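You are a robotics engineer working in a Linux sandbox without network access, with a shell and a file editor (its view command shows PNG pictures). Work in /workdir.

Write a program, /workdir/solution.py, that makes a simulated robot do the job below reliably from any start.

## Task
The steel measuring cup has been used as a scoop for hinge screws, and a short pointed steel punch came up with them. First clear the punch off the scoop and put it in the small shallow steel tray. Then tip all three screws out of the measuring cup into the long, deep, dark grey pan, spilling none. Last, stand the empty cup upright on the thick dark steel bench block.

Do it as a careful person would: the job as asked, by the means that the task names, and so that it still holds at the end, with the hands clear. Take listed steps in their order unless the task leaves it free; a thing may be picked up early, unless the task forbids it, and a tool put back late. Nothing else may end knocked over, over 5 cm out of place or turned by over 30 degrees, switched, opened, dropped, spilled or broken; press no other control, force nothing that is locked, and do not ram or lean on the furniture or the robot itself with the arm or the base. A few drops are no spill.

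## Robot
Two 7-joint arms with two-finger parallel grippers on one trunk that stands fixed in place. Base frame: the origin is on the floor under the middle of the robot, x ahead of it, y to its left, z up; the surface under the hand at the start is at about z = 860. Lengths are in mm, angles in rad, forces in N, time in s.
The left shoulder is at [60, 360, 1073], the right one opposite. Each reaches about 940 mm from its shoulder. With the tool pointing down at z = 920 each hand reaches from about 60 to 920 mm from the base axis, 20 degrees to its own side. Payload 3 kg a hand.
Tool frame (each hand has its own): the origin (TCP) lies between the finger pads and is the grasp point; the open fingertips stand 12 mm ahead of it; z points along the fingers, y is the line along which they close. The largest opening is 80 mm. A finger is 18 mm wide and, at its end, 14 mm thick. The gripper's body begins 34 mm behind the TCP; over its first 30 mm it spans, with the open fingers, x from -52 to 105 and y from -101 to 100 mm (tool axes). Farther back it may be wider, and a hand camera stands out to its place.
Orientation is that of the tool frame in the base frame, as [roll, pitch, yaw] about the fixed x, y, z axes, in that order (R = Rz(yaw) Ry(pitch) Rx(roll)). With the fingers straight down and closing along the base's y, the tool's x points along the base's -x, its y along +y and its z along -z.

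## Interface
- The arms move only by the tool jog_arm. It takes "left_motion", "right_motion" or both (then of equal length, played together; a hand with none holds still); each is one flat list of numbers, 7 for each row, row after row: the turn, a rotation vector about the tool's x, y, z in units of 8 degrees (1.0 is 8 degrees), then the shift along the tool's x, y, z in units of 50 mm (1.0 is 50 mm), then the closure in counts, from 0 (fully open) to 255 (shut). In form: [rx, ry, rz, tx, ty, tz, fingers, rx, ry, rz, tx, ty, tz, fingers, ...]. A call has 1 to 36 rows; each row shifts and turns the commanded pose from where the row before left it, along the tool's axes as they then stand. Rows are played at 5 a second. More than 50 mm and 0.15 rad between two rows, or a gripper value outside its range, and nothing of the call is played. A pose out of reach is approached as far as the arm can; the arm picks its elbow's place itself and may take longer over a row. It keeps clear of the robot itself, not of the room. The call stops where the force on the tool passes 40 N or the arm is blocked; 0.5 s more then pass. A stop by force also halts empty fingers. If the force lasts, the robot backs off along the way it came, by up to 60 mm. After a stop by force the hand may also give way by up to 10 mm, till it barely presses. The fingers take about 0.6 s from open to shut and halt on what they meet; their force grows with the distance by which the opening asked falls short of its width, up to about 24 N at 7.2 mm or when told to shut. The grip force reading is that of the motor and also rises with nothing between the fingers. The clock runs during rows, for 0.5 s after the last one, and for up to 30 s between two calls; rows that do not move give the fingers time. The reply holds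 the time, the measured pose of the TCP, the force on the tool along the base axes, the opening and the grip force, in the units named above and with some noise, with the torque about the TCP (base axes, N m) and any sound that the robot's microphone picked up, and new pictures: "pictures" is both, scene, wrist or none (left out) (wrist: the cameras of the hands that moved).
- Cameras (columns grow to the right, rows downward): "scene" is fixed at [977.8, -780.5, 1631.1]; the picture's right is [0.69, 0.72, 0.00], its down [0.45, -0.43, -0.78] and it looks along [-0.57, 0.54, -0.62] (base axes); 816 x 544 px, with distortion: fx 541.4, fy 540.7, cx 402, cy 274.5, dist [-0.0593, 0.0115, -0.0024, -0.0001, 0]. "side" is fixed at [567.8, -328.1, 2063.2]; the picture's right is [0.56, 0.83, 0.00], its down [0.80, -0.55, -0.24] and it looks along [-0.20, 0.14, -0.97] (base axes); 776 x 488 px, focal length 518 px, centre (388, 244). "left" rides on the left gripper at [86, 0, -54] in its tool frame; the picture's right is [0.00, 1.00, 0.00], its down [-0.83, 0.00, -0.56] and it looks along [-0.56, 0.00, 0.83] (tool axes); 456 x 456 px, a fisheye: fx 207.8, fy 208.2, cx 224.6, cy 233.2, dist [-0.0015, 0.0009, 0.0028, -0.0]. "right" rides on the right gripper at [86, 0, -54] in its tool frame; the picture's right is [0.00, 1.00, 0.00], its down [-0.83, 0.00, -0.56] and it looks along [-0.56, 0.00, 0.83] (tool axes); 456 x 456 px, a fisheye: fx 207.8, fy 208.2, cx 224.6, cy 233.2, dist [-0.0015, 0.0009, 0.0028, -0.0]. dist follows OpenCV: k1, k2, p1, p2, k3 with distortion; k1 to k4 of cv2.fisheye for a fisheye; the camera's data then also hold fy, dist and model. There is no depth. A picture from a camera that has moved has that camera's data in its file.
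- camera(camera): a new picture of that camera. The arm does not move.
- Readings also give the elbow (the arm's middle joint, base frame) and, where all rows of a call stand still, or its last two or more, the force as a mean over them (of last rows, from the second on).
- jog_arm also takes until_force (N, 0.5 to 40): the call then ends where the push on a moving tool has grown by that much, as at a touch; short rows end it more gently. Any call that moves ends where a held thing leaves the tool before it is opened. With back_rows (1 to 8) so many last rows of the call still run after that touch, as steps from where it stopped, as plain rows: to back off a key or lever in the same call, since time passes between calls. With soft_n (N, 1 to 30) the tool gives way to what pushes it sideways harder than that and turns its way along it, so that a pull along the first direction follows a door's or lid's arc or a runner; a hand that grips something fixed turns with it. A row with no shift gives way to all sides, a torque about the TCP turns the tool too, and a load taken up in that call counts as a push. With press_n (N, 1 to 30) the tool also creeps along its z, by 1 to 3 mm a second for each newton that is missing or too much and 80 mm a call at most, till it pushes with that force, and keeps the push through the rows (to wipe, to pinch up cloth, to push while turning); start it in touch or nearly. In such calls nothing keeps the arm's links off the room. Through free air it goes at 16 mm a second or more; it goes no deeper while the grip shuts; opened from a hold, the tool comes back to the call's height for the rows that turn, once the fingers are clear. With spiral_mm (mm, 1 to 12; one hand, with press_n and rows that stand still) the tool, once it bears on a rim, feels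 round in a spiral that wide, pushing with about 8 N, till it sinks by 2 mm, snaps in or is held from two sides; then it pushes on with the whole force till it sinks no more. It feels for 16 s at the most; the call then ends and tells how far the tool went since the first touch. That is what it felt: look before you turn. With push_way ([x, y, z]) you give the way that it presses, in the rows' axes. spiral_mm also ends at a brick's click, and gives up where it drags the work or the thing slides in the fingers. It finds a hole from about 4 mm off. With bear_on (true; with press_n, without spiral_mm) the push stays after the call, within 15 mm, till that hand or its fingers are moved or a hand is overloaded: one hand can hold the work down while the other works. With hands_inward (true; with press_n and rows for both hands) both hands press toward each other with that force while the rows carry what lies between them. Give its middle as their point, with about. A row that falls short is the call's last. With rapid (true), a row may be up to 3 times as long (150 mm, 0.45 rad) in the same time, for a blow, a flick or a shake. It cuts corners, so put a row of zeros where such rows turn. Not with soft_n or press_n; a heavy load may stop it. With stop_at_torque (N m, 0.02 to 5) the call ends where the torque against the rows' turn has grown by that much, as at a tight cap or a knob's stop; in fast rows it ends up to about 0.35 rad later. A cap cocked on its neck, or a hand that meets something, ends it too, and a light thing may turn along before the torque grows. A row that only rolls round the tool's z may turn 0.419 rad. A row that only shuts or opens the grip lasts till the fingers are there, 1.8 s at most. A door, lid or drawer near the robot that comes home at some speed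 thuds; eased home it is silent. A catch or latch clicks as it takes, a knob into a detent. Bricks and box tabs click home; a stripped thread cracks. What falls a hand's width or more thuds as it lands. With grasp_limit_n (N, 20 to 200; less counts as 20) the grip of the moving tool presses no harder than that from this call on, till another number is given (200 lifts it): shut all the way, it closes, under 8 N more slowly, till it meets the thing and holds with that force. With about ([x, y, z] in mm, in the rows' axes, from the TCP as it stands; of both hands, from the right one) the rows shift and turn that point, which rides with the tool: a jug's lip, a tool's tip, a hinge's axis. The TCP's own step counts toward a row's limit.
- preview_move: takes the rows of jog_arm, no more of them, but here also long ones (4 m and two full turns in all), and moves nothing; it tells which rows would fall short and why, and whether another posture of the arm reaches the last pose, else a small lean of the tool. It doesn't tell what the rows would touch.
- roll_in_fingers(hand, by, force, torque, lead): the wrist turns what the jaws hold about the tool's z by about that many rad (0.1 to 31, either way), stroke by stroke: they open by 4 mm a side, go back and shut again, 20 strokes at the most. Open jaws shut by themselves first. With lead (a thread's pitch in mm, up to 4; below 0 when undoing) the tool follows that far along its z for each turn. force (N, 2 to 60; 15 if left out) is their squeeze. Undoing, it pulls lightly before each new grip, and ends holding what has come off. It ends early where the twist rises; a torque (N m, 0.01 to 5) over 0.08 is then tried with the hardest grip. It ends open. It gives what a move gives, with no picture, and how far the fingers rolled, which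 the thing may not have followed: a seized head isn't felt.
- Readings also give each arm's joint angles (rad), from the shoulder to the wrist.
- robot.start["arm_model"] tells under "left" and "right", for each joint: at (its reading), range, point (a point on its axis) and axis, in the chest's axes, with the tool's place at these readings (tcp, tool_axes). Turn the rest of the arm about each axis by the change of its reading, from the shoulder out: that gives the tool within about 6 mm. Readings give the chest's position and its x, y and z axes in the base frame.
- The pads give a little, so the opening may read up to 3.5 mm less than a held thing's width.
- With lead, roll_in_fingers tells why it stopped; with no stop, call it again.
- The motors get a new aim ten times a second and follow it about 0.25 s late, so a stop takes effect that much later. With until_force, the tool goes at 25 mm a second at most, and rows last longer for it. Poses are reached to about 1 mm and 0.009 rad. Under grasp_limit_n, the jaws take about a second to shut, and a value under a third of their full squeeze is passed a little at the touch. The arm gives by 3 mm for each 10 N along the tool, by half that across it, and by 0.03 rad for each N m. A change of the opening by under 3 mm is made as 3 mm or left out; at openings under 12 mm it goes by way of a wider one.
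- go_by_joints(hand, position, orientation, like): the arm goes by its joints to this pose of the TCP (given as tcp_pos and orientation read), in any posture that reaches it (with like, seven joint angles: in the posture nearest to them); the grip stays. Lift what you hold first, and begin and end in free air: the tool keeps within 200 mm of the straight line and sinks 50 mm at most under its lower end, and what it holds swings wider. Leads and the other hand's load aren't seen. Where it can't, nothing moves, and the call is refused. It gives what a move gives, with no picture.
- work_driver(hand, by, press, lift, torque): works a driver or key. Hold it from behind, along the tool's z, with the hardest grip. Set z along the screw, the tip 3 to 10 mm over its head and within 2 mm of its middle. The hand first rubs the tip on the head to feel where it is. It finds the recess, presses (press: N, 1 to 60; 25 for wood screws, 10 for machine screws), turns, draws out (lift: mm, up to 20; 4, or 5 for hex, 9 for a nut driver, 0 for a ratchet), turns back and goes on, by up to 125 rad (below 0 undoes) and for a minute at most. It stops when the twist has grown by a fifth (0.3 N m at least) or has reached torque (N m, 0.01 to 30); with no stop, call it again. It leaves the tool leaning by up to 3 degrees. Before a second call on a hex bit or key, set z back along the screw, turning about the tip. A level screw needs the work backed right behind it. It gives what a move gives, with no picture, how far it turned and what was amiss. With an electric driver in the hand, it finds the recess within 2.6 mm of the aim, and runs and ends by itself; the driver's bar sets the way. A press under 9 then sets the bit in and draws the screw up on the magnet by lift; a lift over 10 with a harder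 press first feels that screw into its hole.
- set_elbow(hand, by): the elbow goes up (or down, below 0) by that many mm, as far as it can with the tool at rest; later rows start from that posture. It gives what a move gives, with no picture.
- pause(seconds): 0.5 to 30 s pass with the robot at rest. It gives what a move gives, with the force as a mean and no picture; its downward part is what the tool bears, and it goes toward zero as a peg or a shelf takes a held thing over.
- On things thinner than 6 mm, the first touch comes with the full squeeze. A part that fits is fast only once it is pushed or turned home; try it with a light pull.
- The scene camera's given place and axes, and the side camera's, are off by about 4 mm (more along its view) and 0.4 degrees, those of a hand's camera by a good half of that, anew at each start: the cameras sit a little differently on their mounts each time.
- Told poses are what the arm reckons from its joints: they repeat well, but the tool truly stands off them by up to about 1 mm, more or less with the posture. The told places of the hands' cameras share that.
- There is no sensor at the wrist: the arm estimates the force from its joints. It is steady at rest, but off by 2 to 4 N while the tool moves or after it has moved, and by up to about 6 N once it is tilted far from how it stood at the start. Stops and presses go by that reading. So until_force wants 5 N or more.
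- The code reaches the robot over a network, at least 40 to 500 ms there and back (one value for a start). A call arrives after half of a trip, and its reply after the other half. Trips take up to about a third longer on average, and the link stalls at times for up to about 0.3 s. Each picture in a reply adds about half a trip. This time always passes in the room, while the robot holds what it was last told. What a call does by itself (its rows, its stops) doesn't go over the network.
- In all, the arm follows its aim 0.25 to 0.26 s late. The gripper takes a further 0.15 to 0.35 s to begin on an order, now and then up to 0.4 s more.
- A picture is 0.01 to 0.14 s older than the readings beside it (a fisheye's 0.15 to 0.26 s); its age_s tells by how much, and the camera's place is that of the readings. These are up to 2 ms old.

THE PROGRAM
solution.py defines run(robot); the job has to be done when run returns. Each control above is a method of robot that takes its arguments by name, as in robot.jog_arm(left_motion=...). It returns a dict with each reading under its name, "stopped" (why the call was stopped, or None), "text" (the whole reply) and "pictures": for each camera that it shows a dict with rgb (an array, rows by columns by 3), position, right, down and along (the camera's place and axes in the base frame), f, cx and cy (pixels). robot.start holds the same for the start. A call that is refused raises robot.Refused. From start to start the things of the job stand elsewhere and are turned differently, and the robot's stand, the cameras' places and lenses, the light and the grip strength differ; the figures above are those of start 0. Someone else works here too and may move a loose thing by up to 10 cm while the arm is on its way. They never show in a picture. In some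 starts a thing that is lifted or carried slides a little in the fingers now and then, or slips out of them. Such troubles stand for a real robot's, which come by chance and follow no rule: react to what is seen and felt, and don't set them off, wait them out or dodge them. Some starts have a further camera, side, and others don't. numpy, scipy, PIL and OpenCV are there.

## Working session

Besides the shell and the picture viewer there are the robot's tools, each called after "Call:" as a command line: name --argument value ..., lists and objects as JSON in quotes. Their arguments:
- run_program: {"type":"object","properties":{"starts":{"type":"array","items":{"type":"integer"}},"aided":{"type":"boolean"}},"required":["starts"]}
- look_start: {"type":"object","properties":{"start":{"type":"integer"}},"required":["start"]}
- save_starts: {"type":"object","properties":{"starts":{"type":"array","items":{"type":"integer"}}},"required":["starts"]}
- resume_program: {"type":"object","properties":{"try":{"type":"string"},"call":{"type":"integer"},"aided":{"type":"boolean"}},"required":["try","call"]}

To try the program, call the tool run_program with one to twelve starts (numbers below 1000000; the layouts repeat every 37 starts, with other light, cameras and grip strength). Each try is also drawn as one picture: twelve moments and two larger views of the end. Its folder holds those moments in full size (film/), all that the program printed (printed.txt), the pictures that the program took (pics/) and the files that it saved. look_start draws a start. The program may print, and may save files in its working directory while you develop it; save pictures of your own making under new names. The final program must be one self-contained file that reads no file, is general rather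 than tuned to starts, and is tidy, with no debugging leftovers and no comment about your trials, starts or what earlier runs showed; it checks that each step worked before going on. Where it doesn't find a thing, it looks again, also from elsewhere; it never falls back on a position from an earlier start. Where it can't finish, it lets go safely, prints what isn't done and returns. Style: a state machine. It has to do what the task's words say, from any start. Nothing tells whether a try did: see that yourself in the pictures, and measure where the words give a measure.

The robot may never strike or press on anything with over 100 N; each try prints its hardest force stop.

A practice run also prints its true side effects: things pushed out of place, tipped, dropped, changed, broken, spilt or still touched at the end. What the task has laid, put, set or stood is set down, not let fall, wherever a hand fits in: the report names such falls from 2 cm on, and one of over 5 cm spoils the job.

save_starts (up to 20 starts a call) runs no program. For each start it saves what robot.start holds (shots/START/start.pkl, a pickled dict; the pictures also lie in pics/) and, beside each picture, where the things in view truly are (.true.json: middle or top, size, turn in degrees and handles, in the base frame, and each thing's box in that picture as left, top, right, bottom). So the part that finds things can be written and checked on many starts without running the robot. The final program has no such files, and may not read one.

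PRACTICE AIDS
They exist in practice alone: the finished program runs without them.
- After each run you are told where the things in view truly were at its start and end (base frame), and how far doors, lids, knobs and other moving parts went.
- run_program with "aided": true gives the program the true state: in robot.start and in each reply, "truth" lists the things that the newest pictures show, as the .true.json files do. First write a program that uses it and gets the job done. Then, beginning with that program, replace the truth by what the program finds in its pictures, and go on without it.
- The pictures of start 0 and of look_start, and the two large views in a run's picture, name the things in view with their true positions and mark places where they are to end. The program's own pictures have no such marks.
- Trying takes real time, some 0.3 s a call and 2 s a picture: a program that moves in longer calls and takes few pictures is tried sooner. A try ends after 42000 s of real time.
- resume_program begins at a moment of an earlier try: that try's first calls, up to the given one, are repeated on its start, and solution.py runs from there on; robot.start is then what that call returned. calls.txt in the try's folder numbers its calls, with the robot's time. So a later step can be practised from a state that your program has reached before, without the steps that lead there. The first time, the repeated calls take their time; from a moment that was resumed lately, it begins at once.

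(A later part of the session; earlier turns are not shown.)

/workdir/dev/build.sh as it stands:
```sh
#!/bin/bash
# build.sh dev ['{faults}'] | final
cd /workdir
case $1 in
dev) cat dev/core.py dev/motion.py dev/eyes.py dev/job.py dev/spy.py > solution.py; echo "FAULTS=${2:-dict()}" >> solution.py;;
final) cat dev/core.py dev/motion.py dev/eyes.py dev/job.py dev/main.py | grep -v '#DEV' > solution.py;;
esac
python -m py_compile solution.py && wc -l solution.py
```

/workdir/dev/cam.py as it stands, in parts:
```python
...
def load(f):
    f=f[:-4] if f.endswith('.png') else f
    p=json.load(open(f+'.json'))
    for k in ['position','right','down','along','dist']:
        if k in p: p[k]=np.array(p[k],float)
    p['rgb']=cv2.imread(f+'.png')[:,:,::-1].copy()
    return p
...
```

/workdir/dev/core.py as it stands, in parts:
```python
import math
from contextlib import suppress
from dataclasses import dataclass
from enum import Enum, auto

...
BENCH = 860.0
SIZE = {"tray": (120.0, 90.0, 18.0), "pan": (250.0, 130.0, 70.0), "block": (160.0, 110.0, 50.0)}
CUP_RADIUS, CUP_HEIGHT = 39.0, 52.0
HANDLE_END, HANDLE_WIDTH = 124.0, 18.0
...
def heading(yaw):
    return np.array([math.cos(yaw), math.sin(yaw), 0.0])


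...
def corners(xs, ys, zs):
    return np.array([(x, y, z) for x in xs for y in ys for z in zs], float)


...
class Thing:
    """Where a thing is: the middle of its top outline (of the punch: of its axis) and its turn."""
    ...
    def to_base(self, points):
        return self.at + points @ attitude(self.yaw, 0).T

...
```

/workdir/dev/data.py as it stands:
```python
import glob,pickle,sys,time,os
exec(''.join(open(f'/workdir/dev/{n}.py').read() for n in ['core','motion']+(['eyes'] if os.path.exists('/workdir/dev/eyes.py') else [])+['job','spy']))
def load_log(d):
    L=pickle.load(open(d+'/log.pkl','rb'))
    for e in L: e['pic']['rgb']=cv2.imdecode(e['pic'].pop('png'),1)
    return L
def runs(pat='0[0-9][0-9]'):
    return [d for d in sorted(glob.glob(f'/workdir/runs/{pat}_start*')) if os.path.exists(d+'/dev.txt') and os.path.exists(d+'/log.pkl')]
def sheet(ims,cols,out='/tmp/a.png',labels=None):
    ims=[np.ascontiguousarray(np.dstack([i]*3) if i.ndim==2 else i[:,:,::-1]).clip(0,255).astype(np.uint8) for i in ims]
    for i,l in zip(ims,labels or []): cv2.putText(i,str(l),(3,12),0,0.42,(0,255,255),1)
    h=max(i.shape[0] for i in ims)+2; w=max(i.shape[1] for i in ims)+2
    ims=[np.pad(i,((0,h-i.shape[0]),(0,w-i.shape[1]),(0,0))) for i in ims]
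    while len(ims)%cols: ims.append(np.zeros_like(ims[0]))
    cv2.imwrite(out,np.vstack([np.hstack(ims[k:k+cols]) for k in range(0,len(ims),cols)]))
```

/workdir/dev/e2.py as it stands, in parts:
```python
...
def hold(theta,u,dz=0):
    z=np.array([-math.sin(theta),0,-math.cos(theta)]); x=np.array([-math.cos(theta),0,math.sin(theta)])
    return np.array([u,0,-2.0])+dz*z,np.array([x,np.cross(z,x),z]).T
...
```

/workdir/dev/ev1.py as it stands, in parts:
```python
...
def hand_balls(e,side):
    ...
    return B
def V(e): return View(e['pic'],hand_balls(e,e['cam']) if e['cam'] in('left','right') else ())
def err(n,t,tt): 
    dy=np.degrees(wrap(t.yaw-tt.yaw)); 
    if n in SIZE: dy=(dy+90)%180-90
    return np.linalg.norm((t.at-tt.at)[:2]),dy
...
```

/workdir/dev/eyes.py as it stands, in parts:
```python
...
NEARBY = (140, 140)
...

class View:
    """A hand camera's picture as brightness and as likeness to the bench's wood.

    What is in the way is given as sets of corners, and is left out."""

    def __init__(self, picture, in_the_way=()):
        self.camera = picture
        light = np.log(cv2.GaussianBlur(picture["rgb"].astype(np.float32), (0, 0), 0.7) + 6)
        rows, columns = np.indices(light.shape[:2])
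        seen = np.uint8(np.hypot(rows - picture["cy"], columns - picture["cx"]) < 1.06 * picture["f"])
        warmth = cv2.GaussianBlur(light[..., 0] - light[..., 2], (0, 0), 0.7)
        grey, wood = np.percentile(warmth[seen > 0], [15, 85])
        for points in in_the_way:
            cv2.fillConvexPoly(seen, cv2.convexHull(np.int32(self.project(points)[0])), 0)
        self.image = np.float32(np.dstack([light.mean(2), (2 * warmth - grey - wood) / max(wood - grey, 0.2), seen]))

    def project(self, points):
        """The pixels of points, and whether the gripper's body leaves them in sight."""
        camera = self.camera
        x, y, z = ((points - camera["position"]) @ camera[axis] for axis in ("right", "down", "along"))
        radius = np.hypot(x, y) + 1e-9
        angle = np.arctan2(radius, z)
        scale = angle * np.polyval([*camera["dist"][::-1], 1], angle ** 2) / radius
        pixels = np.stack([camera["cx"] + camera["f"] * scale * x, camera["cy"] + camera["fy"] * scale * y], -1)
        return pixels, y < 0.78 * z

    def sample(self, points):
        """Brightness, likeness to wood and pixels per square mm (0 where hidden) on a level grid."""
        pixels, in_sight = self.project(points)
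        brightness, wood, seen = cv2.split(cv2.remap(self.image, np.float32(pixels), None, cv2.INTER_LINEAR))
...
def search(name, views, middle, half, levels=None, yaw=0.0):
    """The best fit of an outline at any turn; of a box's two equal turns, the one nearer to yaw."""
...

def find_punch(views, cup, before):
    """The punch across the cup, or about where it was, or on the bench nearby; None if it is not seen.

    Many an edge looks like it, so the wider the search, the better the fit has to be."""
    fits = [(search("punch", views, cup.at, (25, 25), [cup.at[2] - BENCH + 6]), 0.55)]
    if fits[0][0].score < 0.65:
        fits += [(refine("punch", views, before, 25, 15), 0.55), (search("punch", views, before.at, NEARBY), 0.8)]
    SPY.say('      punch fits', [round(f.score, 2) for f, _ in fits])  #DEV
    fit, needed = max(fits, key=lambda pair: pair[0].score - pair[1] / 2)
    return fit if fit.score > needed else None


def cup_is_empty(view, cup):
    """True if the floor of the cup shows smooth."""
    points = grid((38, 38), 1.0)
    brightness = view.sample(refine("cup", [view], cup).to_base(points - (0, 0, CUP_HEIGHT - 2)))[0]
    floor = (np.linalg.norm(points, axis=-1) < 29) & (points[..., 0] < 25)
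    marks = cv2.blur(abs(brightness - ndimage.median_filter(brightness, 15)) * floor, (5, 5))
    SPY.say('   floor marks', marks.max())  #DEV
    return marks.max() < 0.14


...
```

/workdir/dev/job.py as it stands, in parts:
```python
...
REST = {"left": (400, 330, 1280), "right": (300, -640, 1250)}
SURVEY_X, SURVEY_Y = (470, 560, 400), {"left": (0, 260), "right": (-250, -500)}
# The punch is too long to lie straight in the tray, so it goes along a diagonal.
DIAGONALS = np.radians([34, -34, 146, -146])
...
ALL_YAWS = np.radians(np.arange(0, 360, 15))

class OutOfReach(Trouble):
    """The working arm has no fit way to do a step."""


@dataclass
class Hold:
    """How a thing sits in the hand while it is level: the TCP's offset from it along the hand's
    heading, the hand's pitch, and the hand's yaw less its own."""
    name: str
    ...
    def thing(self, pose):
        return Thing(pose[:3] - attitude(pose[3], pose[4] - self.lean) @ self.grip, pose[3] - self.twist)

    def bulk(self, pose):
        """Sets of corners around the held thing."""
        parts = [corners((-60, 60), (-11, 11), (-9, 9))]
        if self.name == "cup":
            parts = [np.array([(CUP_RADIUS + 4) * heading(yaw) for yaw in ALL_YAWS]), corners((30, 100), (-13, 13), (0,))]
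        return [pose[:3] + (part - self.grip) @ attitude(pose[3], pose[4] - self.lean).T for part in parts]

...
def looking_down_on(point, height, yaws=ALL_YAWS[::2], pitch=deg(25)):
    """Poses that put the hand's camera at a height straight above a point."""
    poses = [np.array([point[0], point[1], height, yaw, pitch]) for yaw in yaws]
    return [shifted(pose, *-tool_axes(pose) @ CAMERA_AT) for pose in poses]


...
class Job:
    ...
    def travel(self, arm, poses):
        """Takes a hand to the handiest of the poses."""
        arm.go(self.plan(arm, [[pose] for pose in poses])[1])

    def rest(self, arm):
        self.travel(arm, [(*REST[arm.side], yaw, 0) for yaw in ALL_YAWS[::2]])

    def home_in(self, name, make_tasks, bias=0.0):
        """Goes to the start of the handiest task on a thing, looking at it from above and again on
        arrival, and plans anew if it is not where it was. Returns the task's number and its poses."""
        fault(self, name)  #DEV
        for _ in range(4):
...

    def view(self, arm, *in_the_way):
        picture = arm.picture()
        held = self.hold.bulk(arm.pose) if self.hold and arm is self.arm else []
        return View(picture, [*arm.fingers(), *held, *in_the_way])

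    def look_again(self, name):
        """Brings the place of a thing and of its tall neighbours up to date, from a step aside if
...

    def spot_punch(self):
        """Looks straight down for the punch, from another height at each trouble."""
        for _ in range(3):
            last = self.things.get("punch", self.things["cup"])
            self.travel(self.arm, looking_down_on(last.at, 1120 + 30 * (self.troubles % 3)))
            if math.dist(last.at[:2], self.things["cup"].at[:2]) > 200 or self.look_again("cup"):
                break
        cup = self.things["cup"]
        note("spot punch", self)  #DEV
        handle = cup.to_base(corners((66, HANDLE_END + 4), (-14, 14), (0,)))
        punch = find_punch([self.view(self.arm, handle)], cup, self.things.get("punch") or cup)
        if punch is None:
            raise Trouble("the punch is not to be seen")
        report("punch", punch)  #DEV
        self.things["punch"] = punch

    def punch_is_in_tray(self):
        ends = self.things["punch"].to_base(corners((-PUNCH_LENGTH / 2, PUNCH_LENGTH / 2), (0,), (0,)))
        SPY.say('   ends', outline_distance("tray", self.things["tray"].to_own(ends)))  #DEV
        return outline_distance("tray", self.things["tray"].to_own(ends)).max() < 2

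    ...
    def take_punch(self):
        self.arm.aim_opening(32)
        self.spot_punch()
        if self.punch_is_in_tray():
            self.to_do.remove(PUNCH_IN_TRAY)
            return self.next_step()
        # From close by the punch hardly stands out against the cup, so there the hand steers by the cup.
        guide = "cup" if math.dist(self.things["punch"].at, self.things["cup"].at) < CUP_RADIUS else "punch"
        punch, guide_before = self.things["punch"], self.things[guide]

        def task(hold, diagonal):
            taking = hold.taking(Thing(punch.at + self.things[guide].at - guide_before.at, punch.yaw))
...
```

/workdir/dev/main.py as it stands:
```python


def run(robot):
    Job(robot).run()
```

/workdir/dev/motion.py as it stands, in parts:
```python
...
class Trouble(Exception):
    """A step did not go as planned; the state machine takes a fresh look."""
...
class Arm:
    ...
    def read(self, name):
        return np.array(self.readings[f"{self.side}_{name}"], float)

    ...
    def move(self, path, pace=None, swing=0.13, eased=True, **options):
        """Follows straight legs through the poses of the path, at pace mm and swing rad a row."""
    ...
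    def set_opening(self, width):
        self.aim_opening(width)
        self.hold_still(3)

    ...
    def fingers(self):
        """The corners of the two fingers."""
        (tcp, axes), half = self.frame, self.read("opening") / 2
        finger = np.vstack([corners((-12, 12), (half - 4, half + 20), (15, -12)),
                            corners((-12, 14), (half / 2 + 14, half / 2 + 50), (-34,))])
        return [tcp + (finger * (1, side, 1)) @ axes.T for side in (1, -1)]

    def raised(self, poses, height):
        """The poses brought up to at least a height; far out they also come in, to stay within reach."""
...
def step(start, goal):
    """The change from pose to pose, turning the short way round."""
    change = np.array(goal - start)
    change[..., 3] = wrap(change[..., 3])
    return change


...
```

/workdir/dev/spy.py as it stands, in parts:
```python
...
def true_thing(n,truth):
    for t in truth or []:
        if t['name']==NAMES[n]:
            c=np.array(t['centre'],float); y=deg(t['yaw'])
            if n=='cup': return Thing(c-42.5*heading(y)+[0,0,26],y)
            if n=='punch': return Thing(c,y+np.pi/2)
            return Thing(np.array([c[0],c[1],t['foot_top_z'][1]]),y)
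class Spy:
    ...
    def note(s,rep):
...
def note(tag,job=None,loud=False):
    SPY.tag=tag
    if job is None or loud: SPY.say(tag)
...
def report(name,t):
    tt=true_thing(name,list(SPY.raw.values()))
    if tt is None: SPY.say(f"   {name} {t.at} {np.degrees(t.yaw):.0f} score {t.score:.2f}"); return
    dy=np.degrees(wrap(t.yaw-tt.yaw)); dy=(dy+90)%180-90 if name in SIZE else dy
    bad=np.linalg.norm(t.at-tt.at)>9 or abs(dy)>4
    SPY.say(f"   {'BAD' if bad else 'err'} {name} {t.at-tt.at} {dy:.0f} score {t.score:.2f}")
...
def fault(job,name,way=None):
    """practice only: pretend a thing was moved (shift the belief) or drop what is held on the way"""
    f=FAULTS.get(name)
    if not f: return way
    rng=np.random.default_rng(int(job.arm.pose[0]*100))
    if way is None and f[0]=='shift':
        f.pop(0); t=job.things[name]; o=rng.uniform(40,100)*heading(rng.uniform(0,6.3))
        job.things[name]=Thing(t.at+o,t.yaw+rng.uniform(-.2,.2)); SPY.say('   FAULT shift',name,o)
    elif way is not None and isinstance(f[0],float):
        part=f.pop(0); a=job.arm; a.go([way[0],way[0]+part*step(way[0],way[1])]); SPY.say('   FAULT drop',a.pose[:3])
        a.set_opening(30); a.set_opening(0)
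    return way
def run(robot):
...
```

View /tmp/a.png

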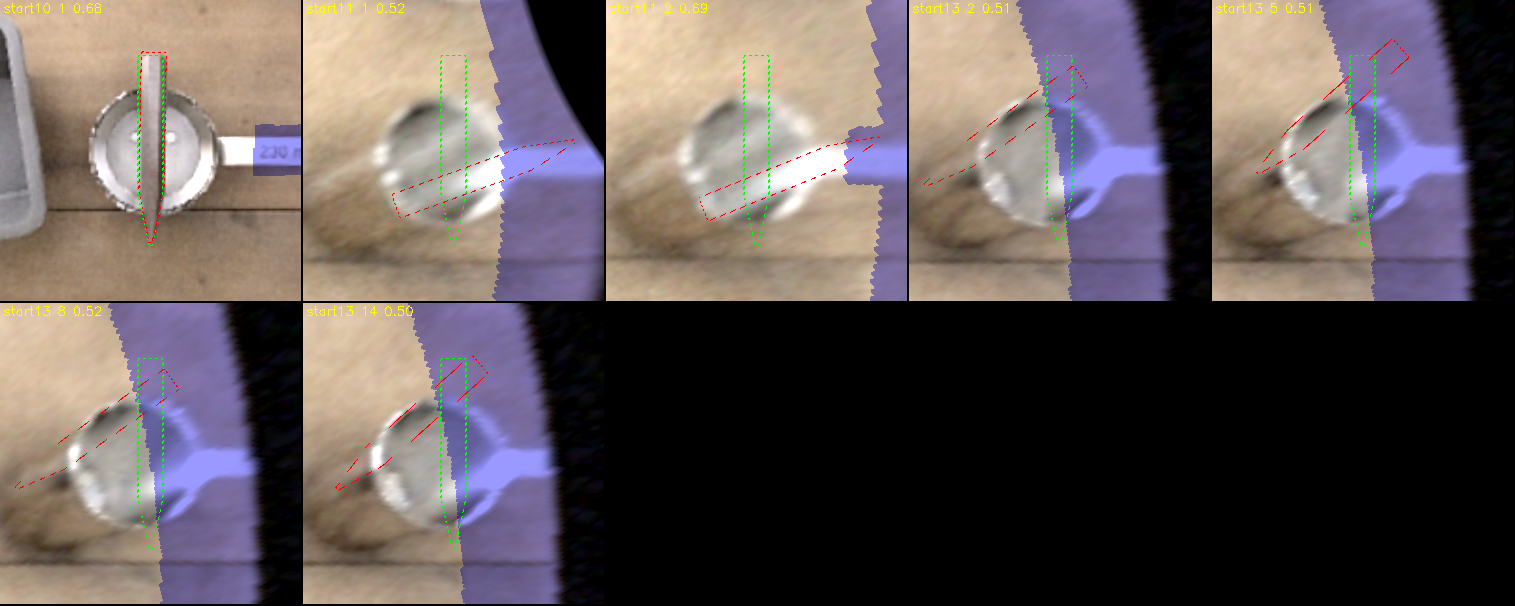

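```bash
cd /workdir; tail -8 runs/014_start24/dev.txt; cat > /tmp/p3.py <<'E'
exec(open('/workdir/dev/ev1.py').read())
L=load_log('runs/014_start24'); e=L[-1]; np.set_printoptions(precision=2)
print(e['tag'],e['arm'],{k:v for k,v in e['rd'].items() if 'left' in k or 'right_tcp' in k})
print(e['things'])
st=pickle.load(open('shots/24/start.pkl','rb')); print(st['arm_model']['left']['range'])
E
python /tmp/p3.py; cat dev/mock.py; ls shots
```

```text
 142.1       punch fits [0.37, 0.21, 0.72]
 142.1    TROUBLE the punch is not to be seen
 142.1 TAKE_PUNCH
 146.8       punch fits [0.34, 0.24, 0.71]
 146.8    TROUBLE the punch is not to be seen
 146.8 FINISH
 152.5    plan left  cost 477.3 rank inf [  2.   0.  16.   0.   0. 459.   0.   0.] [150. 300.  90.  90.] 0.0
 152.5    TROUBLE the left arm has no way there
end pan left {'left_tcp_pos': [344.6, -141.8, 1034.1], 'left_orientation': [-3.142, -0.44, -0.527], 'left_ft_force': [1.0, -0.7, -0.4], 'left_wrist_torque': [0.06, 0.02, 0.24], 'left_opening': 32.1, 'left_gripper_force': 0.1, 'left_joint angles': [-0.442, 0.44, 1.604, 2.232, -1.04, 0.794, -1.869], 'left_elbow': [215.0, 341.9, 1360.0], 'right_tcp_pos': [300.5, -639.7, 1249.7], "left joints allow a turn about the tool's z of": [1.92, -5.236], 'left_mean force': [1.16, -0.61, -0.44]}
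{'block': {'at': array([ 413., -636.,  910.]), 'yaw': np.float64(0.8552113334772216), 'score': 1.0256608724594116}, 'cup': {'at': array([448., 101., 912.]), 'yaw': np.float64(1.5707963267948966), 'score': 0.6899119019508362}, 'pan': {'at': array([ 392., -171.,  930.]), 'yaw': np.float64(0.06981317007977318), 'score': 0.9779577255249023}, 'tray': {'at': array([ 714., -128.,  878.]), 'yaw': np.float64(1.117010721276371), 'score': 0.8356349468231201}, 'punch': {'at': array([ 688.17, -106.45,  867.5 ]), 'yaw': np.float64(0.5209291700519961), 'score': 1.0}}
[[-2.86234, 2.86234], [-1.72788, 1.72788], [-2.86234, 2.86234], [0.10472, 3.03687], [-2.86234, 2.86234], [-0.57596, 3.12414], [-3.64774, 2.07694]]
"kinematic mock: python dev/mock.py ids..."
import sys,os,glob,json,io,contextlib
os.chdir('/workdir'); exec(''.join(open(f'dev/{n}.py').read() for n in ['core','motion','eyes_true','job','spy']))
class Mock:
    class Refused(Exception): pass
    def __init__(s,i,move=None):
        s.start=pickle.load(open(f'/workdir/shots/{i}/start.pkl','rb')); s.th={}
        for f in glob.glob(f'/workdir/shots/{i}/pics/*.true.json'):
            for t in json.load(open(f))['things']:
                if True: s.th[t['name']]=t
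        c=true_thing('cup',s.th.values()).at; s.obst={'locker':(c[0]+378+100,c[1]-195,0,100,180,1135),'door':(c[0]-165,c[1]+455,0,265,10,2000)}; s.room={k:(999,'') for k in s.obst}
        s.start['truth']=list(s.th.values()); s.rd={k:v for k,v in s.start.items() if k not in('pictures','truth')}
        for p in s.start['pictures'].values(): p['rgb']=p['rgb'][:2,:2]
        s.k={a:Kinematics(s.start,a) for a in('left','right')}; s.marg=9
    def preview_move(s,**k): return dict(text='')
    def camera(s,camera):
        h=SPY.job.hold
        return dict(pictures={camera:dict(rgb=np.zeros((2,2,3),np.uint8))},truth=[dict(t) for t in s.th.values()])
    def jog_arm(s,left_motion=None,right_motion=None,**o):
        side='left' if left_motion else 'right'; a=Arm(s,side,s.rd); p,R=a.frame; P=[]; h=SPY.job.hold
        for r in np.reshape(left_motion or right_motion,(-1,7)):
            assert np.linalg.norm(r[3:6])<=1 and np.linalg.norm(r[:3])*deg(8)<=.15
            p=p+R@r[3:6]*50; R=R@Rotation.from_rotvec(r[:3]*deg(8)).as_matrix(); s.rd[side+'_tcp_pos']=p; s.rd[side+'_orientation']=Rotation.from_matrix(R).as_euler('xyz'); P.append(a.pose); s.rd['time_s']+=.2
        if 'until_force' in o: s.rd[side+'_tcp_pos']=p+[0,0,8]
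        q,pl,m=s.k[side].follow(a.read('joint angles'),np.array(P)[None]); s.rd[side+'_joint angles']=q[0,-1]; s.rd['time_s']+=.8
        if m.max()>4: print('  MISS',SPY.tag,m.max().round())
        b=body_balls(np.array(P),pl[0])
        for k,box in s.obst.items(): s.room[k]=min(s.room[k],(round((box_distance(b[...,:3],box)-b[...,3]).min()),SPY.tag))
        s.rd[side+'_opening']=16 if r[6]==255 else 80*(1-r[6]/255)
        if h and side==SPY.job.arm.side:
            t=h.thing(a.pose); s.th[NAMES[h.name]].update(centre=t.at+(42.5*heading(t.yaw)-[0,0,26] if h.name=='cup' else 0),yaw=np.degrees(t.yaw)-90*(h.name=='punch'))
        return dict(s.rd,stopped=None)
os.chdir('/tmp')
for i in map(int,sys.argv[1:]):
    m=Mock(i); t0=time.time(); out=io.StringIO()
    with contextlib.redirect_stdout(out): run(m)
    print(i,out.getvalue().replace('\n',' | '),m.room,'t',round(m.rd['time_s']),'cpu',round(time.time()-t0))
    print(''.join(l for l in open('dev.txt') if 'plan' in l),end='')
0
1
10
11
12
13
14
15
16
17
18
19
2
20
21
22
23
24
25
26
27
28
29
3
30
31
32
33
34
35
36
37
38
39
4
5
6
7
8
9
```

```bash
cd /workdir; python - <<'E'
import re
p='dev/eyes.py'; s=open(p).read()
old=s[s.index('def find_punch'):s.index('def cup_is_empty')]
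new='''def bulk(name, thing):
    """Corners around a thing that stands on the bench."""
    if name == "cup":
        rim = [(CUP_RADIUS + 3) * heading(yaw) - (0, 0, z) for yaw in np.radians(range(0, 360, 30)) for z in (0, CUP_HEIGHT)]
        return [thing.to_base(np.array(rim)), thing.to_base(corners((0, HANDLE_END + 4), (-14, 14), (0,)))]
    length, width, height = SIZE[name]
    return [thing.to_base(corners((-length / 2, length / 2), (-width / 2, width / 2), (0, -height)))]


def punch_across_cup(view, cup):
    """The punch as it lies on the cup's rim, in a view from straight above, or None."""
    handle = cup.to_base(corners((66, HANDLE_END + 4), (-14, 14), (0,)))
    fit = search("punch", [view.without([handle])], cup.at, (25, 25), [cup.at[2] - BENCH + 6])
    SPY.say('      punch fits cup', round(fit.score, 2))  #DEV
    return fit if fit.score > 0.55 else None


def punch_on_bench(view, middle, things):
    """The punch as it lies on the bench or in the tray, or None. Many an edge looks like it, so
    the taller things are left out and the fit has to be good."""
    taller = [points for name in ("cup", "pan", "block") for points in bulk(name, things[name])]
    fit = search("punch", [view.without(taller)], middle, NEARBY)
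    SPY.say('      punch fits bench', round(fit.score, 2))  #DEV
    return fit if fit.score > 0.72 else None


'''
s=s.replace(old,new)
old=s[s.index('class View'):s.index('    def project')]
new='''class View:
    """A hand camera's picture as brightness and as likeness to the bench's wood."""

    def __init__(self, picture):
        self.camera = picture
        light = np.log(cv2.GaussianBlur(picture["rgb"].astype(np.float32), (0, 0), 0.7) + 6)
        rows, columns = np.indices(light.shape[:2])
        seen = np.hypot(rows - picture["cy"], columns - picture["cx"]) < 1.06 * picture["f"]
        warmth = cv2.GaussianBlur(light[..., 0] - light[..., 2], (0, 0), 0.7)
        grey, wood = np.percentile(warmth[seen], [15, 85])
        self.image = np.float32(np.dstack([light.mean(2), (2 * warmth - grey - wood) / max(wood - grey, 0.2), seen]))

    def without(self, in_the_way):
        """This view with things left out, each given as a set of corners."""
        seen = self.image[..., 2].copy()
        for points in in_the_way:
            cv2.fillConvexPoly(seen, cv2.convexHull(np.int32(self.project(points)[0])), 0)
        view = copy(self)
        view.image = np.dstack([self.image[..., :2], seen])
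        return view

'''
s=s.replace(old,new)
open(p,'w').write(s)

p='dev/core.py'; s=open(p).read()
s=s.replace("from contextlib import suppress\n","from contextlib import suppress\nfrom copy import copy\n")
open(p,'w').write(s)

p='dev/job.py'; s=open(p).read()
s=s.replace('''    def view(self, arm, *in_the_way):
        picture = arm.picture()
        held = self.hold.bulk(arm.pose) if self.hold and arm is self.arm else []
        return View(picture, [*arm.fingers(), *held, *in_the_way])
''','''    def view(self, arm):
        view = View(arm.picture())
        held = self.hold.bulk(arm.pose) if self.hold and arm is self.arm else []
        return view.without(arm.fingers() + held)
''')
old=s[s.index('    def spot_punch'):s.index('    def punch_is_in_tray')]
new='''    def hover_over_cup(self, height):
        for _ in range(3):
            self.travel(self.arm, looking_down_on(self.things["cup"].at, height))
            if self.look_again("cup"):
                return
        raise Trouble("the cup is somewhere else at every look")

    def spot_punch(self):
        """Looks straight down for the punch: on the cup unless it has left it, where it last was, and all around."""
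        last = self.things.get("punch", self.things["cup"])
        if math.dist(last.at[:2], self.things["cup"].at[:2]) < 110:
            for height in (1120, 1160):
                self.hover_over_cup(height)
                note("spot punch", self)  #DEV
                view, cup = self.view(self.arm), self.things["cup"]
                punch = punch_across_cup(view, cup) or punch_on_bench(view, cup.at, self.things)
                if punch:
                    return punch
        for offset in PUNCH_LOOKS:
            with suppress(OutOfReach):
                self.travel(self.arm, looking_down_on(last.at[:2] + offset, 1120))
                note("spot punch", self)  #DEV
                punch = punch_on_bench(self.view(self.arm), last.at[:2] + offset, self.things)
                if punch:
                    return punch
        raise Lost("the punch is not to be seen")

'''
s=s.replace(old,new)
s=s.replace('''        self.spot_punch()
        if self.punch_is_in_tray''','''        self.things["punch"] = self.spot_punch()
        report("punch", self.things["punch"])  #DEV
        if self.punch_is_in_tray''')
s=s.replace('''# The punch is too long''','''PUNCH_LOOKS = [(0, 0), (-130, 0), (0, 130), (130, 0), (0, -130)]
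# The punch is too long''')
s=s.replace('''class OutOfReach(Trouble):
    """The working arm has no fit way to do a step."""
''','''class OutOfReach(Trouble):
    """The working arm has no fit way to do a step."""


class Lost(Trouble):
    """A thing has been looked for from all sides in vain."""
    weight = 5
''')
s=s.replace('''    def rest(self, arm):
        self.travel(arm, [(*REST[arm.side], yaw, 0) for yaw in ALL_YAWS[::2]])
''','''    def rest(self, arm):
        """Takes a hand out of the way, or failing that straight up."""
        try:
            self.travel(arm, [(*REST[arm.side], yaw, 0) for yaw in ALL_YAWS[::2]])
        except OutOfReach:
            arm.move(arm.raised(arm.pose, REST[arm.side][2]))
''')
open(p,'w').write(s)

p='dev/spy.py'; s=open(p).read()
s=s.replace("a.set_opening(30); a.set_opening(0)\n","a.set_opening(30); a.set_opening(0); raise Trouble('dropped')\n")
open(p,'w').write(s)
p='dev/ev1.py'; s=open(p).read()
s=s.replace("def V(e): return View(e['pic'],hand_balls(e,e['cam']) if e['cam'] in('left','right') else ())","def V(e): return View(e['pic']).without(hand_balls(e,e['cam']))")
open(p,'w').write(s)
E
cat > /tmp/p4.py <<'E'
exec(open('/workdir/dev/ev1.py').read())
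class Q:
    def say(s,*a): s.last=a
SPY=Q()
for d in runs('01[234]'):
    L=load_log(d)
    es=[e for e in L if e['tag']=='spot punch']
    out=[]
    for k,e in enumerate(es[:4]):
        tt=true_thing('punch',e['truth']); th={n:Thing(**t) for n,t in e['things'].items() if t}
        v=V(e); mid=e['pic']['position']
        if math.dist(mid[:2],th['cup'].at[:2])<30: punch_across_cup(v,th['cup']); out.append(('cup',SPY.last[1]))
        f=search("punch",[v.without([p for n in ("cup","pan","block") for p in bulk(n,th[n])])],mid,NEARBY)
        out.append(('bench',round(f.score,2),tt and int(err('punch',f,tt)[0])))
    print(d[-11:],out)
E
python /tmp/p4.py
```

```text
012_start16 []
012_start17 []
012_start18 []
012_start19 []
012_start20 []
012_start21 []
/012_start5 []
/012_start7 []
013_start24 [('cup', 0.68), ('bench', 0.5, 195)]
/013_start8 [('cup', 0.66), ('bench', 0.52, 190)]
/013_start9 [('cup', 0.72), ('bench', 0.51, 186)]
014_start10 [('cup', 0.63), ('bench', 0.48, 190), ('cup', 0.68), ('bench', 0.56, 173), ('bench', 0.64, 251), ('bench', 0.65, 252)]
014_start11 [('cup', 0.65), ('bench', 0.46, 183), ('bench', 0.68, 227), ('bench', 0.63, 368), ('cup', 0.35), ('bench', 0.62, 220)]
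014_start12 [('cup', 0.68), ('bench', 0.54, 191), ('bench', 0.67, 261), ('bench', 0.67, 283), ('bench', 0.72, 266)]
014_start13 [('cup', 0.69), ('bench', 0.51, 193), ('bench', 0.58, 371), ('bench', 0.65, 309), ('bench', 0.63, 250)]
014_start24 [('cup', 0.66), ('bench', 0.51, 142), ('bench', 0.7, 301), ('bench', 0.69, 300), ('bench', 0.67, 300)]
```

```bash
cd /workdir; sed -i 's/fit.score > 0.72 else/fit.score > 0.78 else/' dev/eyes.py; dev/build.sh dev "{'tray':[0.5,'shift'],'pan':['shift'],'block':['shift']}"
```

```text
1063 solution.py
```

Call:
run_program --starts '[23,26,27,28,24]' --aided true

```text
start 23: the program ran to its end; ended at 229 s after 161 calls; force stops 0; side effects: none; picture: runs/015_start23/film.png
truly, at the start (base frame, mm): centre punch middle [352.0, 299.0, 918.0], turned -91.0 degrees; screw tray middle [495.0, -25.0, 869.0], turned 71.0 degrees; measuring cup middle [350.0, 342.0, 886.0], turned 90.0 degrees; degreasing pan middle [252.0, -34.0, 895.0], turned -81.0 degrees; hinge screw middle [340.0, 312.0, 870.0], turned -90.0 degrees; hinge screw middle [340.0, 288.0, 870.0], turned -90.0 degrees; hinge screw middle [362.0, 300.0, 870.0], turned -90.0 degrees; steel bench block middle [326.0, -341.0, 885.0], turned -76.0 degrees; right fixing tab middle [822.0, -10.0, 1125.0], turned to 50.0 degrees (shut 0.0, open 60.0); left fixing tab middle [823.0, 220.0, 1125.0], turned to 50.0 degrees (shut 0.0, open 60.0); locker box door stop middle [733.0, 258.0, 985.0], turned to 40.0 degrees (shut -45.0, open 60.0); locker box hinge middle [734.0, -5.0, 985.0], turned to 0.0 degrees (shut 0.0, open 95.0); screwdriver middle [557.0, -156.0, 872.0], turned -10.0 degrees; locker box door panel middle [586.0, 326.0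, 870.0], turned -92.0 degrees; ball-peen hammer middle [624.0, -246.0, 873.0], turned -2.0 degrees; spare locker key middle [510.0, 115.0, 862.0], turned -20.0 degrees
truly, at the end (base frame, mm): centre punch middle [497.0, -26.0, 869.0], turned 127.0 degrees; screw tray middle [495.0, -25.0, 869.0], turned 71.0 degrees; measuring cup middle [305.0, -305.0, 936.0], turned 120.0 degrees; degreasing pan middle [252.0, -34.0, 895.0], turned -81.0 degrees; hinge screw middle [210.0, -15.0, 868.0], turned -82.0 degrees; steel bench block middle [326.0, -341.0, 885.0], turned -76.0 degrees; vice jaw middle [199.0, -800.0, 930.0], slid to 0.0 (shut 0.0, open 80.0); vice screw bar middle [125.0, -800.0, 906.0], turned to 0.0 degrees (shut 0.0, open 200.0); locker box door panel middle [586.0, 326.0, 870.0], turned -92.0 degrees; wire brush middle [535.0, -710.0, 880.0], turned -86.0 degrees
truly, parts that move: right fixing tab turns from 0 (shut) to 60 (open) degrees: 50 at the start, 50 to 50 on the way, 50 at the end; left fixing tab turns from 0 (shut) to 60 (open) degrees: 50 at the start, 50 to 50 on the way, 50 at the end; locker box door stop turns from -45 (shut) to 60 (open) degrees: 40 at the start, 40 to 40 on the way, 40 at the end; locker box hinge turns from 0 (shut) to 95 (open) degrees: 0 at the start, 0 to 0 on the way, 0 at the end; bench grinder wheels turns from 0 (shut) to 180 (open) degrees: 0 at the start, 0 to 0 on the way, 0 at the end; bent end of the strip turns from 0 (shut) to 60 (open) degrees: 35 at the start, 35 to 35 on the way, 35 at the end; vice jaw slides from 0 (shut) to 80 (open) mm: 0 at the start, 0 to 0 on the way, 0 at the end; vice screw bar turns from 0 (shut) to 200 (open) degrees: 0 at the start, 0 to 0 on the way, 0 at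 the end
LAY_PUNCH: dropped
The job is done.

start 26: the program ran to its end; ended at 229 s after 131 calls; force stops 0; side effects: none; picture: runs/015_start26/film.png
truly, at the start (base frame, mm): centre punch middle [352.0, 299.0, 918.0], turned -91.0 degrees; screw tray middle [616.0, 13.0, 869.0], turned 164.0 degrees; measuring cup middle [350.0, 342.0, 886.0], turned 90.0 degrees; degreasing pan middle [317.0, -116.0, 895.0], turned -88.0 degrees; hinge screw middle [340.0, 312.0, 870.0], turned -90.0 degrees; hinge screw middle [340.0, 288.0, 870.0], turned -90.0 degrees; steel bench block middle [364.0, -429.0, 885.0], turned -116.0 degrees; left fixing tab middle [823.0, 220.0, 1125.0], turned to 50.0 degrees (shut 0.0, open 60.0); locker box door stop middle [733.0, 258.0, 985.0], turned to 40.0 degrees (shut -45.0, open 60.0); locker box door panel middle [586.0, 326.0, 870.0], turned -92.0 degrees; screwdriver middle [557.0, -156.0, 872.0], turned -10.0 degrees; right fixing tab middle [822.0, -10.0, 1125.0], turned to 50.0 degrees (shut 0.0, open 60.0); locker box hinge middle [734.0, -5.0, 985.0], turned to 0.0 degrees (shut 0.0, open 95.0); steel locker box middle [840.0, 102.0, 987.0], turned -90.0 degrees; spare locker key middle [510.0, 115.0, 862.0], turned -20.0 degrees; steel offcut middle [475.0, -347.0, 866.0], turned -85.0 degrees
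truly, at the end (base frame, mm): centre punch middle [618.0, 14.0, 869.0], turned -72.0 degrees; screw tray middle [616.0, 13.0, 869.0], turned 164.0 degrees; measuring cup middle [344.0, -390.0, 936.0], turned 121.0 degrees; degreasing pan middle [317.0, -116.0, 895.0], turned -88.0 degrees; steel bench block middle [364.0, -429.0, 885.0], turned -116.0 degrees; vice jaw middle [199.0, -800.0, 930.0], slid to 0.0 (shut 0.0, open 80.0); vice screw bar middle [125.0, -800.0, 906.0], turned to 0.0 degrees (shut 0.0, open 200.0); locker box door panel middle [586.0, 326.0, 870.0], turned -92.0 degrees; wire brush middle [535.0, -710.0, 880.0], turned -86.0 degrees; locker box door stop middle [733.0, 258.0, 985.0], turned to 40.0 degrees (shut -45.0, open 60.0)
truly, parts that move: left fixing tab turns from 0 (shut) to 60 (open) degrees: 50 at the start, 50 to 50 on the way, 50 at the end; locker box door stop turns from -45 (shut) to 60 (open) degrees: 40 at the start, 40 to 40 on the way, 40 at the end; right fixing tab turns from 0 (shut) to 60 (open) degrees: 50 at the start, 50 to 50 on the way, 50 at the end; locker box hinge turns from 0 (shut) to 95 (open) degrees: 0 at the start, 0 to 0 on the way, 0 at the end; bench grinder wheels turns from 0 (shut) to 180 (open) degrees: 0 at the start, 0 to 0 on the way, 0 at the end; bent end of the strip turns from 0 (shut) to 60 (open) degrees: 35 at the start, 35 to 35 on the way, 35 at the end; vice jaw slides from 0 (shut) to 80 (open) mm: 0 at the start, 0 to 0 on the way, 0 at the end; vice screw bar turns from 0 (shut) to 200 (open) degrees: 0 at the start, 0 to 0 on the way, 0 at the end
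LAY_PUNCH: dropped
The job is done.

start 27: the program ran to its end; ended at 273 s after 164 calls; force stops 0; side effects: none; picture: runs/015_start27/film.png
truly, at the start (base frame, mm): centre punch middle [352.0, 299.0, 918.0], turned -91.0 degrees; screw tray middle [561.0, -2.0, 869.0], turned 117.0 degrees; measuring cup middle [350.0, 342.0, 886.0], turned 90.0 degrees; degreasing pan middle [307.0, 27.0, 895.0], turned 37.0 degrees; steel bench block middle [318.0, -510.0, 885.0], turned 22.0 degrees; left fixing tab middle [823.0, 220.0, 1125.0], turned to 50.0 degrees (shut 0.0, open 60.0); locker box door stop middle [733.0, 258.0, 985.0], turned to 40.0 degrees (shut -45.0, open 60.0); right fixing tab middle [822.0, -10.0, 1125.0], turned to 50.0 degrees (shut 0.0, open 60.0); screwdriver middle [557.0, -156.0, 872.0], turned -10.0 degrees; locker box door panel middle [586.0, 326.0, 870.0], turned -92.0 degrees; spare locker key middle [510.0, 115.0, 862.0], turned -20.0 degrees
truly, at the end (base frame, mm): centre punch middle [564.0, -5.0, 869.0], turned -6.0 degrees; screw tray middle [561.0, -2.0, 869.0], turned 117.0 degrees; measuring cup middle [305.0, -471.0, 936.0], turned 105.0 degrees; degreasing pan middle [307.0, 27.0, 895.0], turned 37.0 degrees; hinge screw middle [354.0, 74.0, 868.0], turned 109.0 degrees; hinge screw middle [336.0, 47.0, 868.0], turned -57.0 degrees; steel bench block middle [318.0, -510.0, 885.0], turned 22.0 degrees; vice jaw middle [199.0, -800.0, 930.0], slid to 0.0 (shut 0.0, open 80.0); vice screw bar middle [125.0, -800.0, 906.0], turned to 0.0 degrees (shut 0.0, open 200.0); locker box door panel middle [586.0, 326.0, 870.0], turned -92.0 degrees; locker box door stop middle [733.0,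 258.0, 985.0], turned to 40.0 degrees (shut -45.0, open 60.0); wire brush middle [535.0, -710.0, 880.0], turned -86.0 degrees
truly, parts that move: left fixing tab turns from 0 (shut) to 60 (open) degrees: 50 at the start, 50 to 50 on the way, 50 at the end; locker box door stop turns from -45 (shut) to 60 (open) degrees: 40 at the start, 40 to 40 on the way, 40 at the end; right fixing tab turns from 0 (shut) to 60 (open) degrees: 50 at the start, 50 to 50 on the way, 50 at the end; locker box hinge turns from 0 (shut) to 95 (open) degrees: 0 at the start, 0 to 0 on the way, 0 at the end; bench grinder wheels turns from 0 (shut) to 180 (open) degrees: 0 at the start, 0 to 0 on the way, 0 at the end; bent end of the strip turns from 0 (shut) to 60 (open) degrees: 35 at the start, 35 to 35 on the way, 35 at the end; vice jaw slides from 0 (shut) to 80 (open) mm: 0 at the start, 0 to 0 on the way, 0 at the end; vice screw bar turns from 0 (shut) to 200 (open) degrees: 0 at the start, 0 to 0 on the way, 0 at the end
LAY_PUNCH: dropped
The job is done.

start 28: the program ran to its end; ended at 573 s after 326 calls; force stops 0; side effects: none; picture: runs/015_start28/film.png
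truly, at the start (base frame, mm): centre punch middle [402.0, 299.0, 918.0], turned -91.0 degrees; screw tray middle [621.0, -26.0, 869.0], turned 180.0 degrees; measuring cup middle [400.0, 342.0, 886.0], turned 90.0 degrees; degreasing pan middle [345.0, 77.0, 895.0], turned -148.0 degrees; steel bench block middle [312.0, -473.0, 885.0], turned 28.0 degrees; locker box door panel middle [636.0, 326.0, 870.0], turned -92.0 degrees; locker box door stop middle [783.0, 258.0, 985.0], turned to 40.0 degrees (shut -45.0, open 60.0); left fixing tab middle [873.0, 220.0, 1125.0], turned to 50.0 degrees (shut 0.0, open 60.0); spare locker key middle [560.0, 115.0, 862.0], turned -20.0 degrees; screwdriver middle [607.0, -156.0, 872.0], turned -10.0 degrees
truly, at the end (base frame, mm): centre punch middle [452.0, 197.0, 867.0], turned 59.0 degrees; screw tray middle [621.0, -26.0, 869.0], turned 180.0 degrees; measuring cup middle [400.0, 342.0, 886.0], turned 90.0 degrees; degreasing pan middle [345.0, 77.0, 895.0], turned -148.0 degrees; steel bench block middle [312.0, -473.0, 885.0], turned 28.0 degrees; vice jaw middle [249.0, -800.0, 930.0], slid to 0.0 (shut 0.0, open 80.0); vice screw bar middle [175.0, -800.0, 906.0], turned to 0.0 degrees (shut 0.0, open 200.0)
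truly, parts that move: locker box door stop turns from -45 (shut) to 60 (open) degrees: 40 at the start, 40 to 40 on the way, 40 at the end; left fixing tab turns from 0 (shut) to 60 (open) degrees: 50 at the start, 50 to 50 on the way, 50 at the end; right fixing tab turns from 0 (shut) to 60 (open) degrees: 50 at the start, 50 to 50 on the way, 50 at the end; locker box hinge turns from 0 (shut) to 95 (open) degrees: 0 at the start, 0 to 0 on the way, 0 at the end; bench grinder wheels turns from 0 (shut) to 180 (open) degrees: 0 at the start, 0 to 0 on the way, 0 at the end; bent end of the strip turns from 0 (shut) to 60 (open) degrees: 35 at the start, 35 to 35 on the way, 35 at the end; vice jaw slides from 0 (shut) to 80 (open) mm: 0 at the start, 0 to 0 on the way, 0 at the end; vice screw bar turns from 0 (shut) to 200 (open) degrees: 0 at the start, 0 to 0 on the way, 0 at the end
LAY_PUNCH: dropped
TAKE_PUNCH: the left arm has no way there
TAKE_PUNCH: the fingers did not close on the punch properly
TAKE_PUNCH: the right arm has no way there
TAKE_PUNCH: the punch is not to be seen
TAKE_PUNCH: the left arm has no way there
TAKE_PUNCH: the fingers did not close on the punch properly
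TAKE_PUNCH: the punch is not to be seen
TAKE_PUNCH: the punch is not to be seen
TAKE_PUNCH: the right arm has no way there
TAKE_PUNCH: the left arm has no way there
TAKE_PUNCH: the fingers did not close on the punch properly
TAKE_PUNCH: the fingers did not close on the punch properly
TAKE_PUNCH: the punch is not to be seen
TAKE_PUNCH: the punch is not to be seen
Not done: put the punch in the tray; tip all the screws into the pan; stand the cup on the block

start 24: the program ran to its end; ended at 231 s after 150 calls; force stops 2, the hardest at 54 N; side effects: none; picture: runs/015_start24/film.png
truly, at the start (base frame, mm): centre punch middle [451.0, 99.0, 918.0], turned -91.0 degrees; screw tray middle [717.0, -127.0, 869.0], turned -116.0 degrees; measuring cup middle [450.0, 142.0, 886.0], turned 90.0 degrees; degreasing pan middle [395.0, -174.0, 895.0], turned 4.0 degrees; hinge screw middle [440.0, 112.0, 870.0], turned -90.0 degrees; steel bench block middle [416.0, -638.0, 885.0], turned 49.0 degrees; left fixing tab middle [922.0, 20.0, 1125.0], turned to 50.0 degrees (shut 0.0, open 60.0); locker box door stop middle [833.0, 58.0, 985.0], turned to 40.0 degrees (shut -45.0, open 60.0); locker box door panel middle [685.0, 126.0, 870.0], turned -92.0 degrees; spare locker key middle [610.0, -85.0, 862.0], turned -20.0 degrees; screwdriver middle [657.0, -356.0, 872.0], turned -10.0 degrees
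truly, at the end (base frame, mm): centre punch middle [517.0, 55.0, 867.0], turned -79.0 degrees; screw tray middle [717.0, -127.0, 869.0], turned -116.0 degrees; measuring cup middle [441.0, 149.0, 886.0], turned 89.0 degrees; degreasing pan middle [395.0, -174.0, 895.0], turned 4.0 degrees; steel bench block middle [416.0, -638.0, 885.0], turned 49.0 degrees
truly, parts that move: left fixing tab turns from 0 (shut) to 60 (open) degrees: 50 at the start, 50 to 50 on the way, 50 at the end; locker box door stop turns from -45 (shut) to 60 (open) degrees: 40 at the start, 40 to 40 on the way, 40 at the end; locker box hinge turns from 0 (shut) to 95 (open) degrees: 0 at the start, 0 to 0 on the way, 0 at the end; right fixing tab turns from 0 (shut) to 60 (open) degrees: 50 at the start, 50 to 50 on the way, 50 at the end
LAY_PUNCH: dropped
TAKE_PUNCH: the left hand did not arrive (stopped in row 6 (left hand): the force on the tool passed its limit at 54 N (the readings are from after the stop); the commanded pose is now the measured one)
TAKE_PUNCH: the left hand did not arrive (stopped in row 6 (left hand): the force on the tool passed its limit at 48 N (the readings are from after the stop); the commanded pose is now the measured one)
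TAKE_PUNCH: the left hand did not arrive (it fell short)
Not done: put the punch in the tray; tip all the screws into the pan; stand the cup on the block
```

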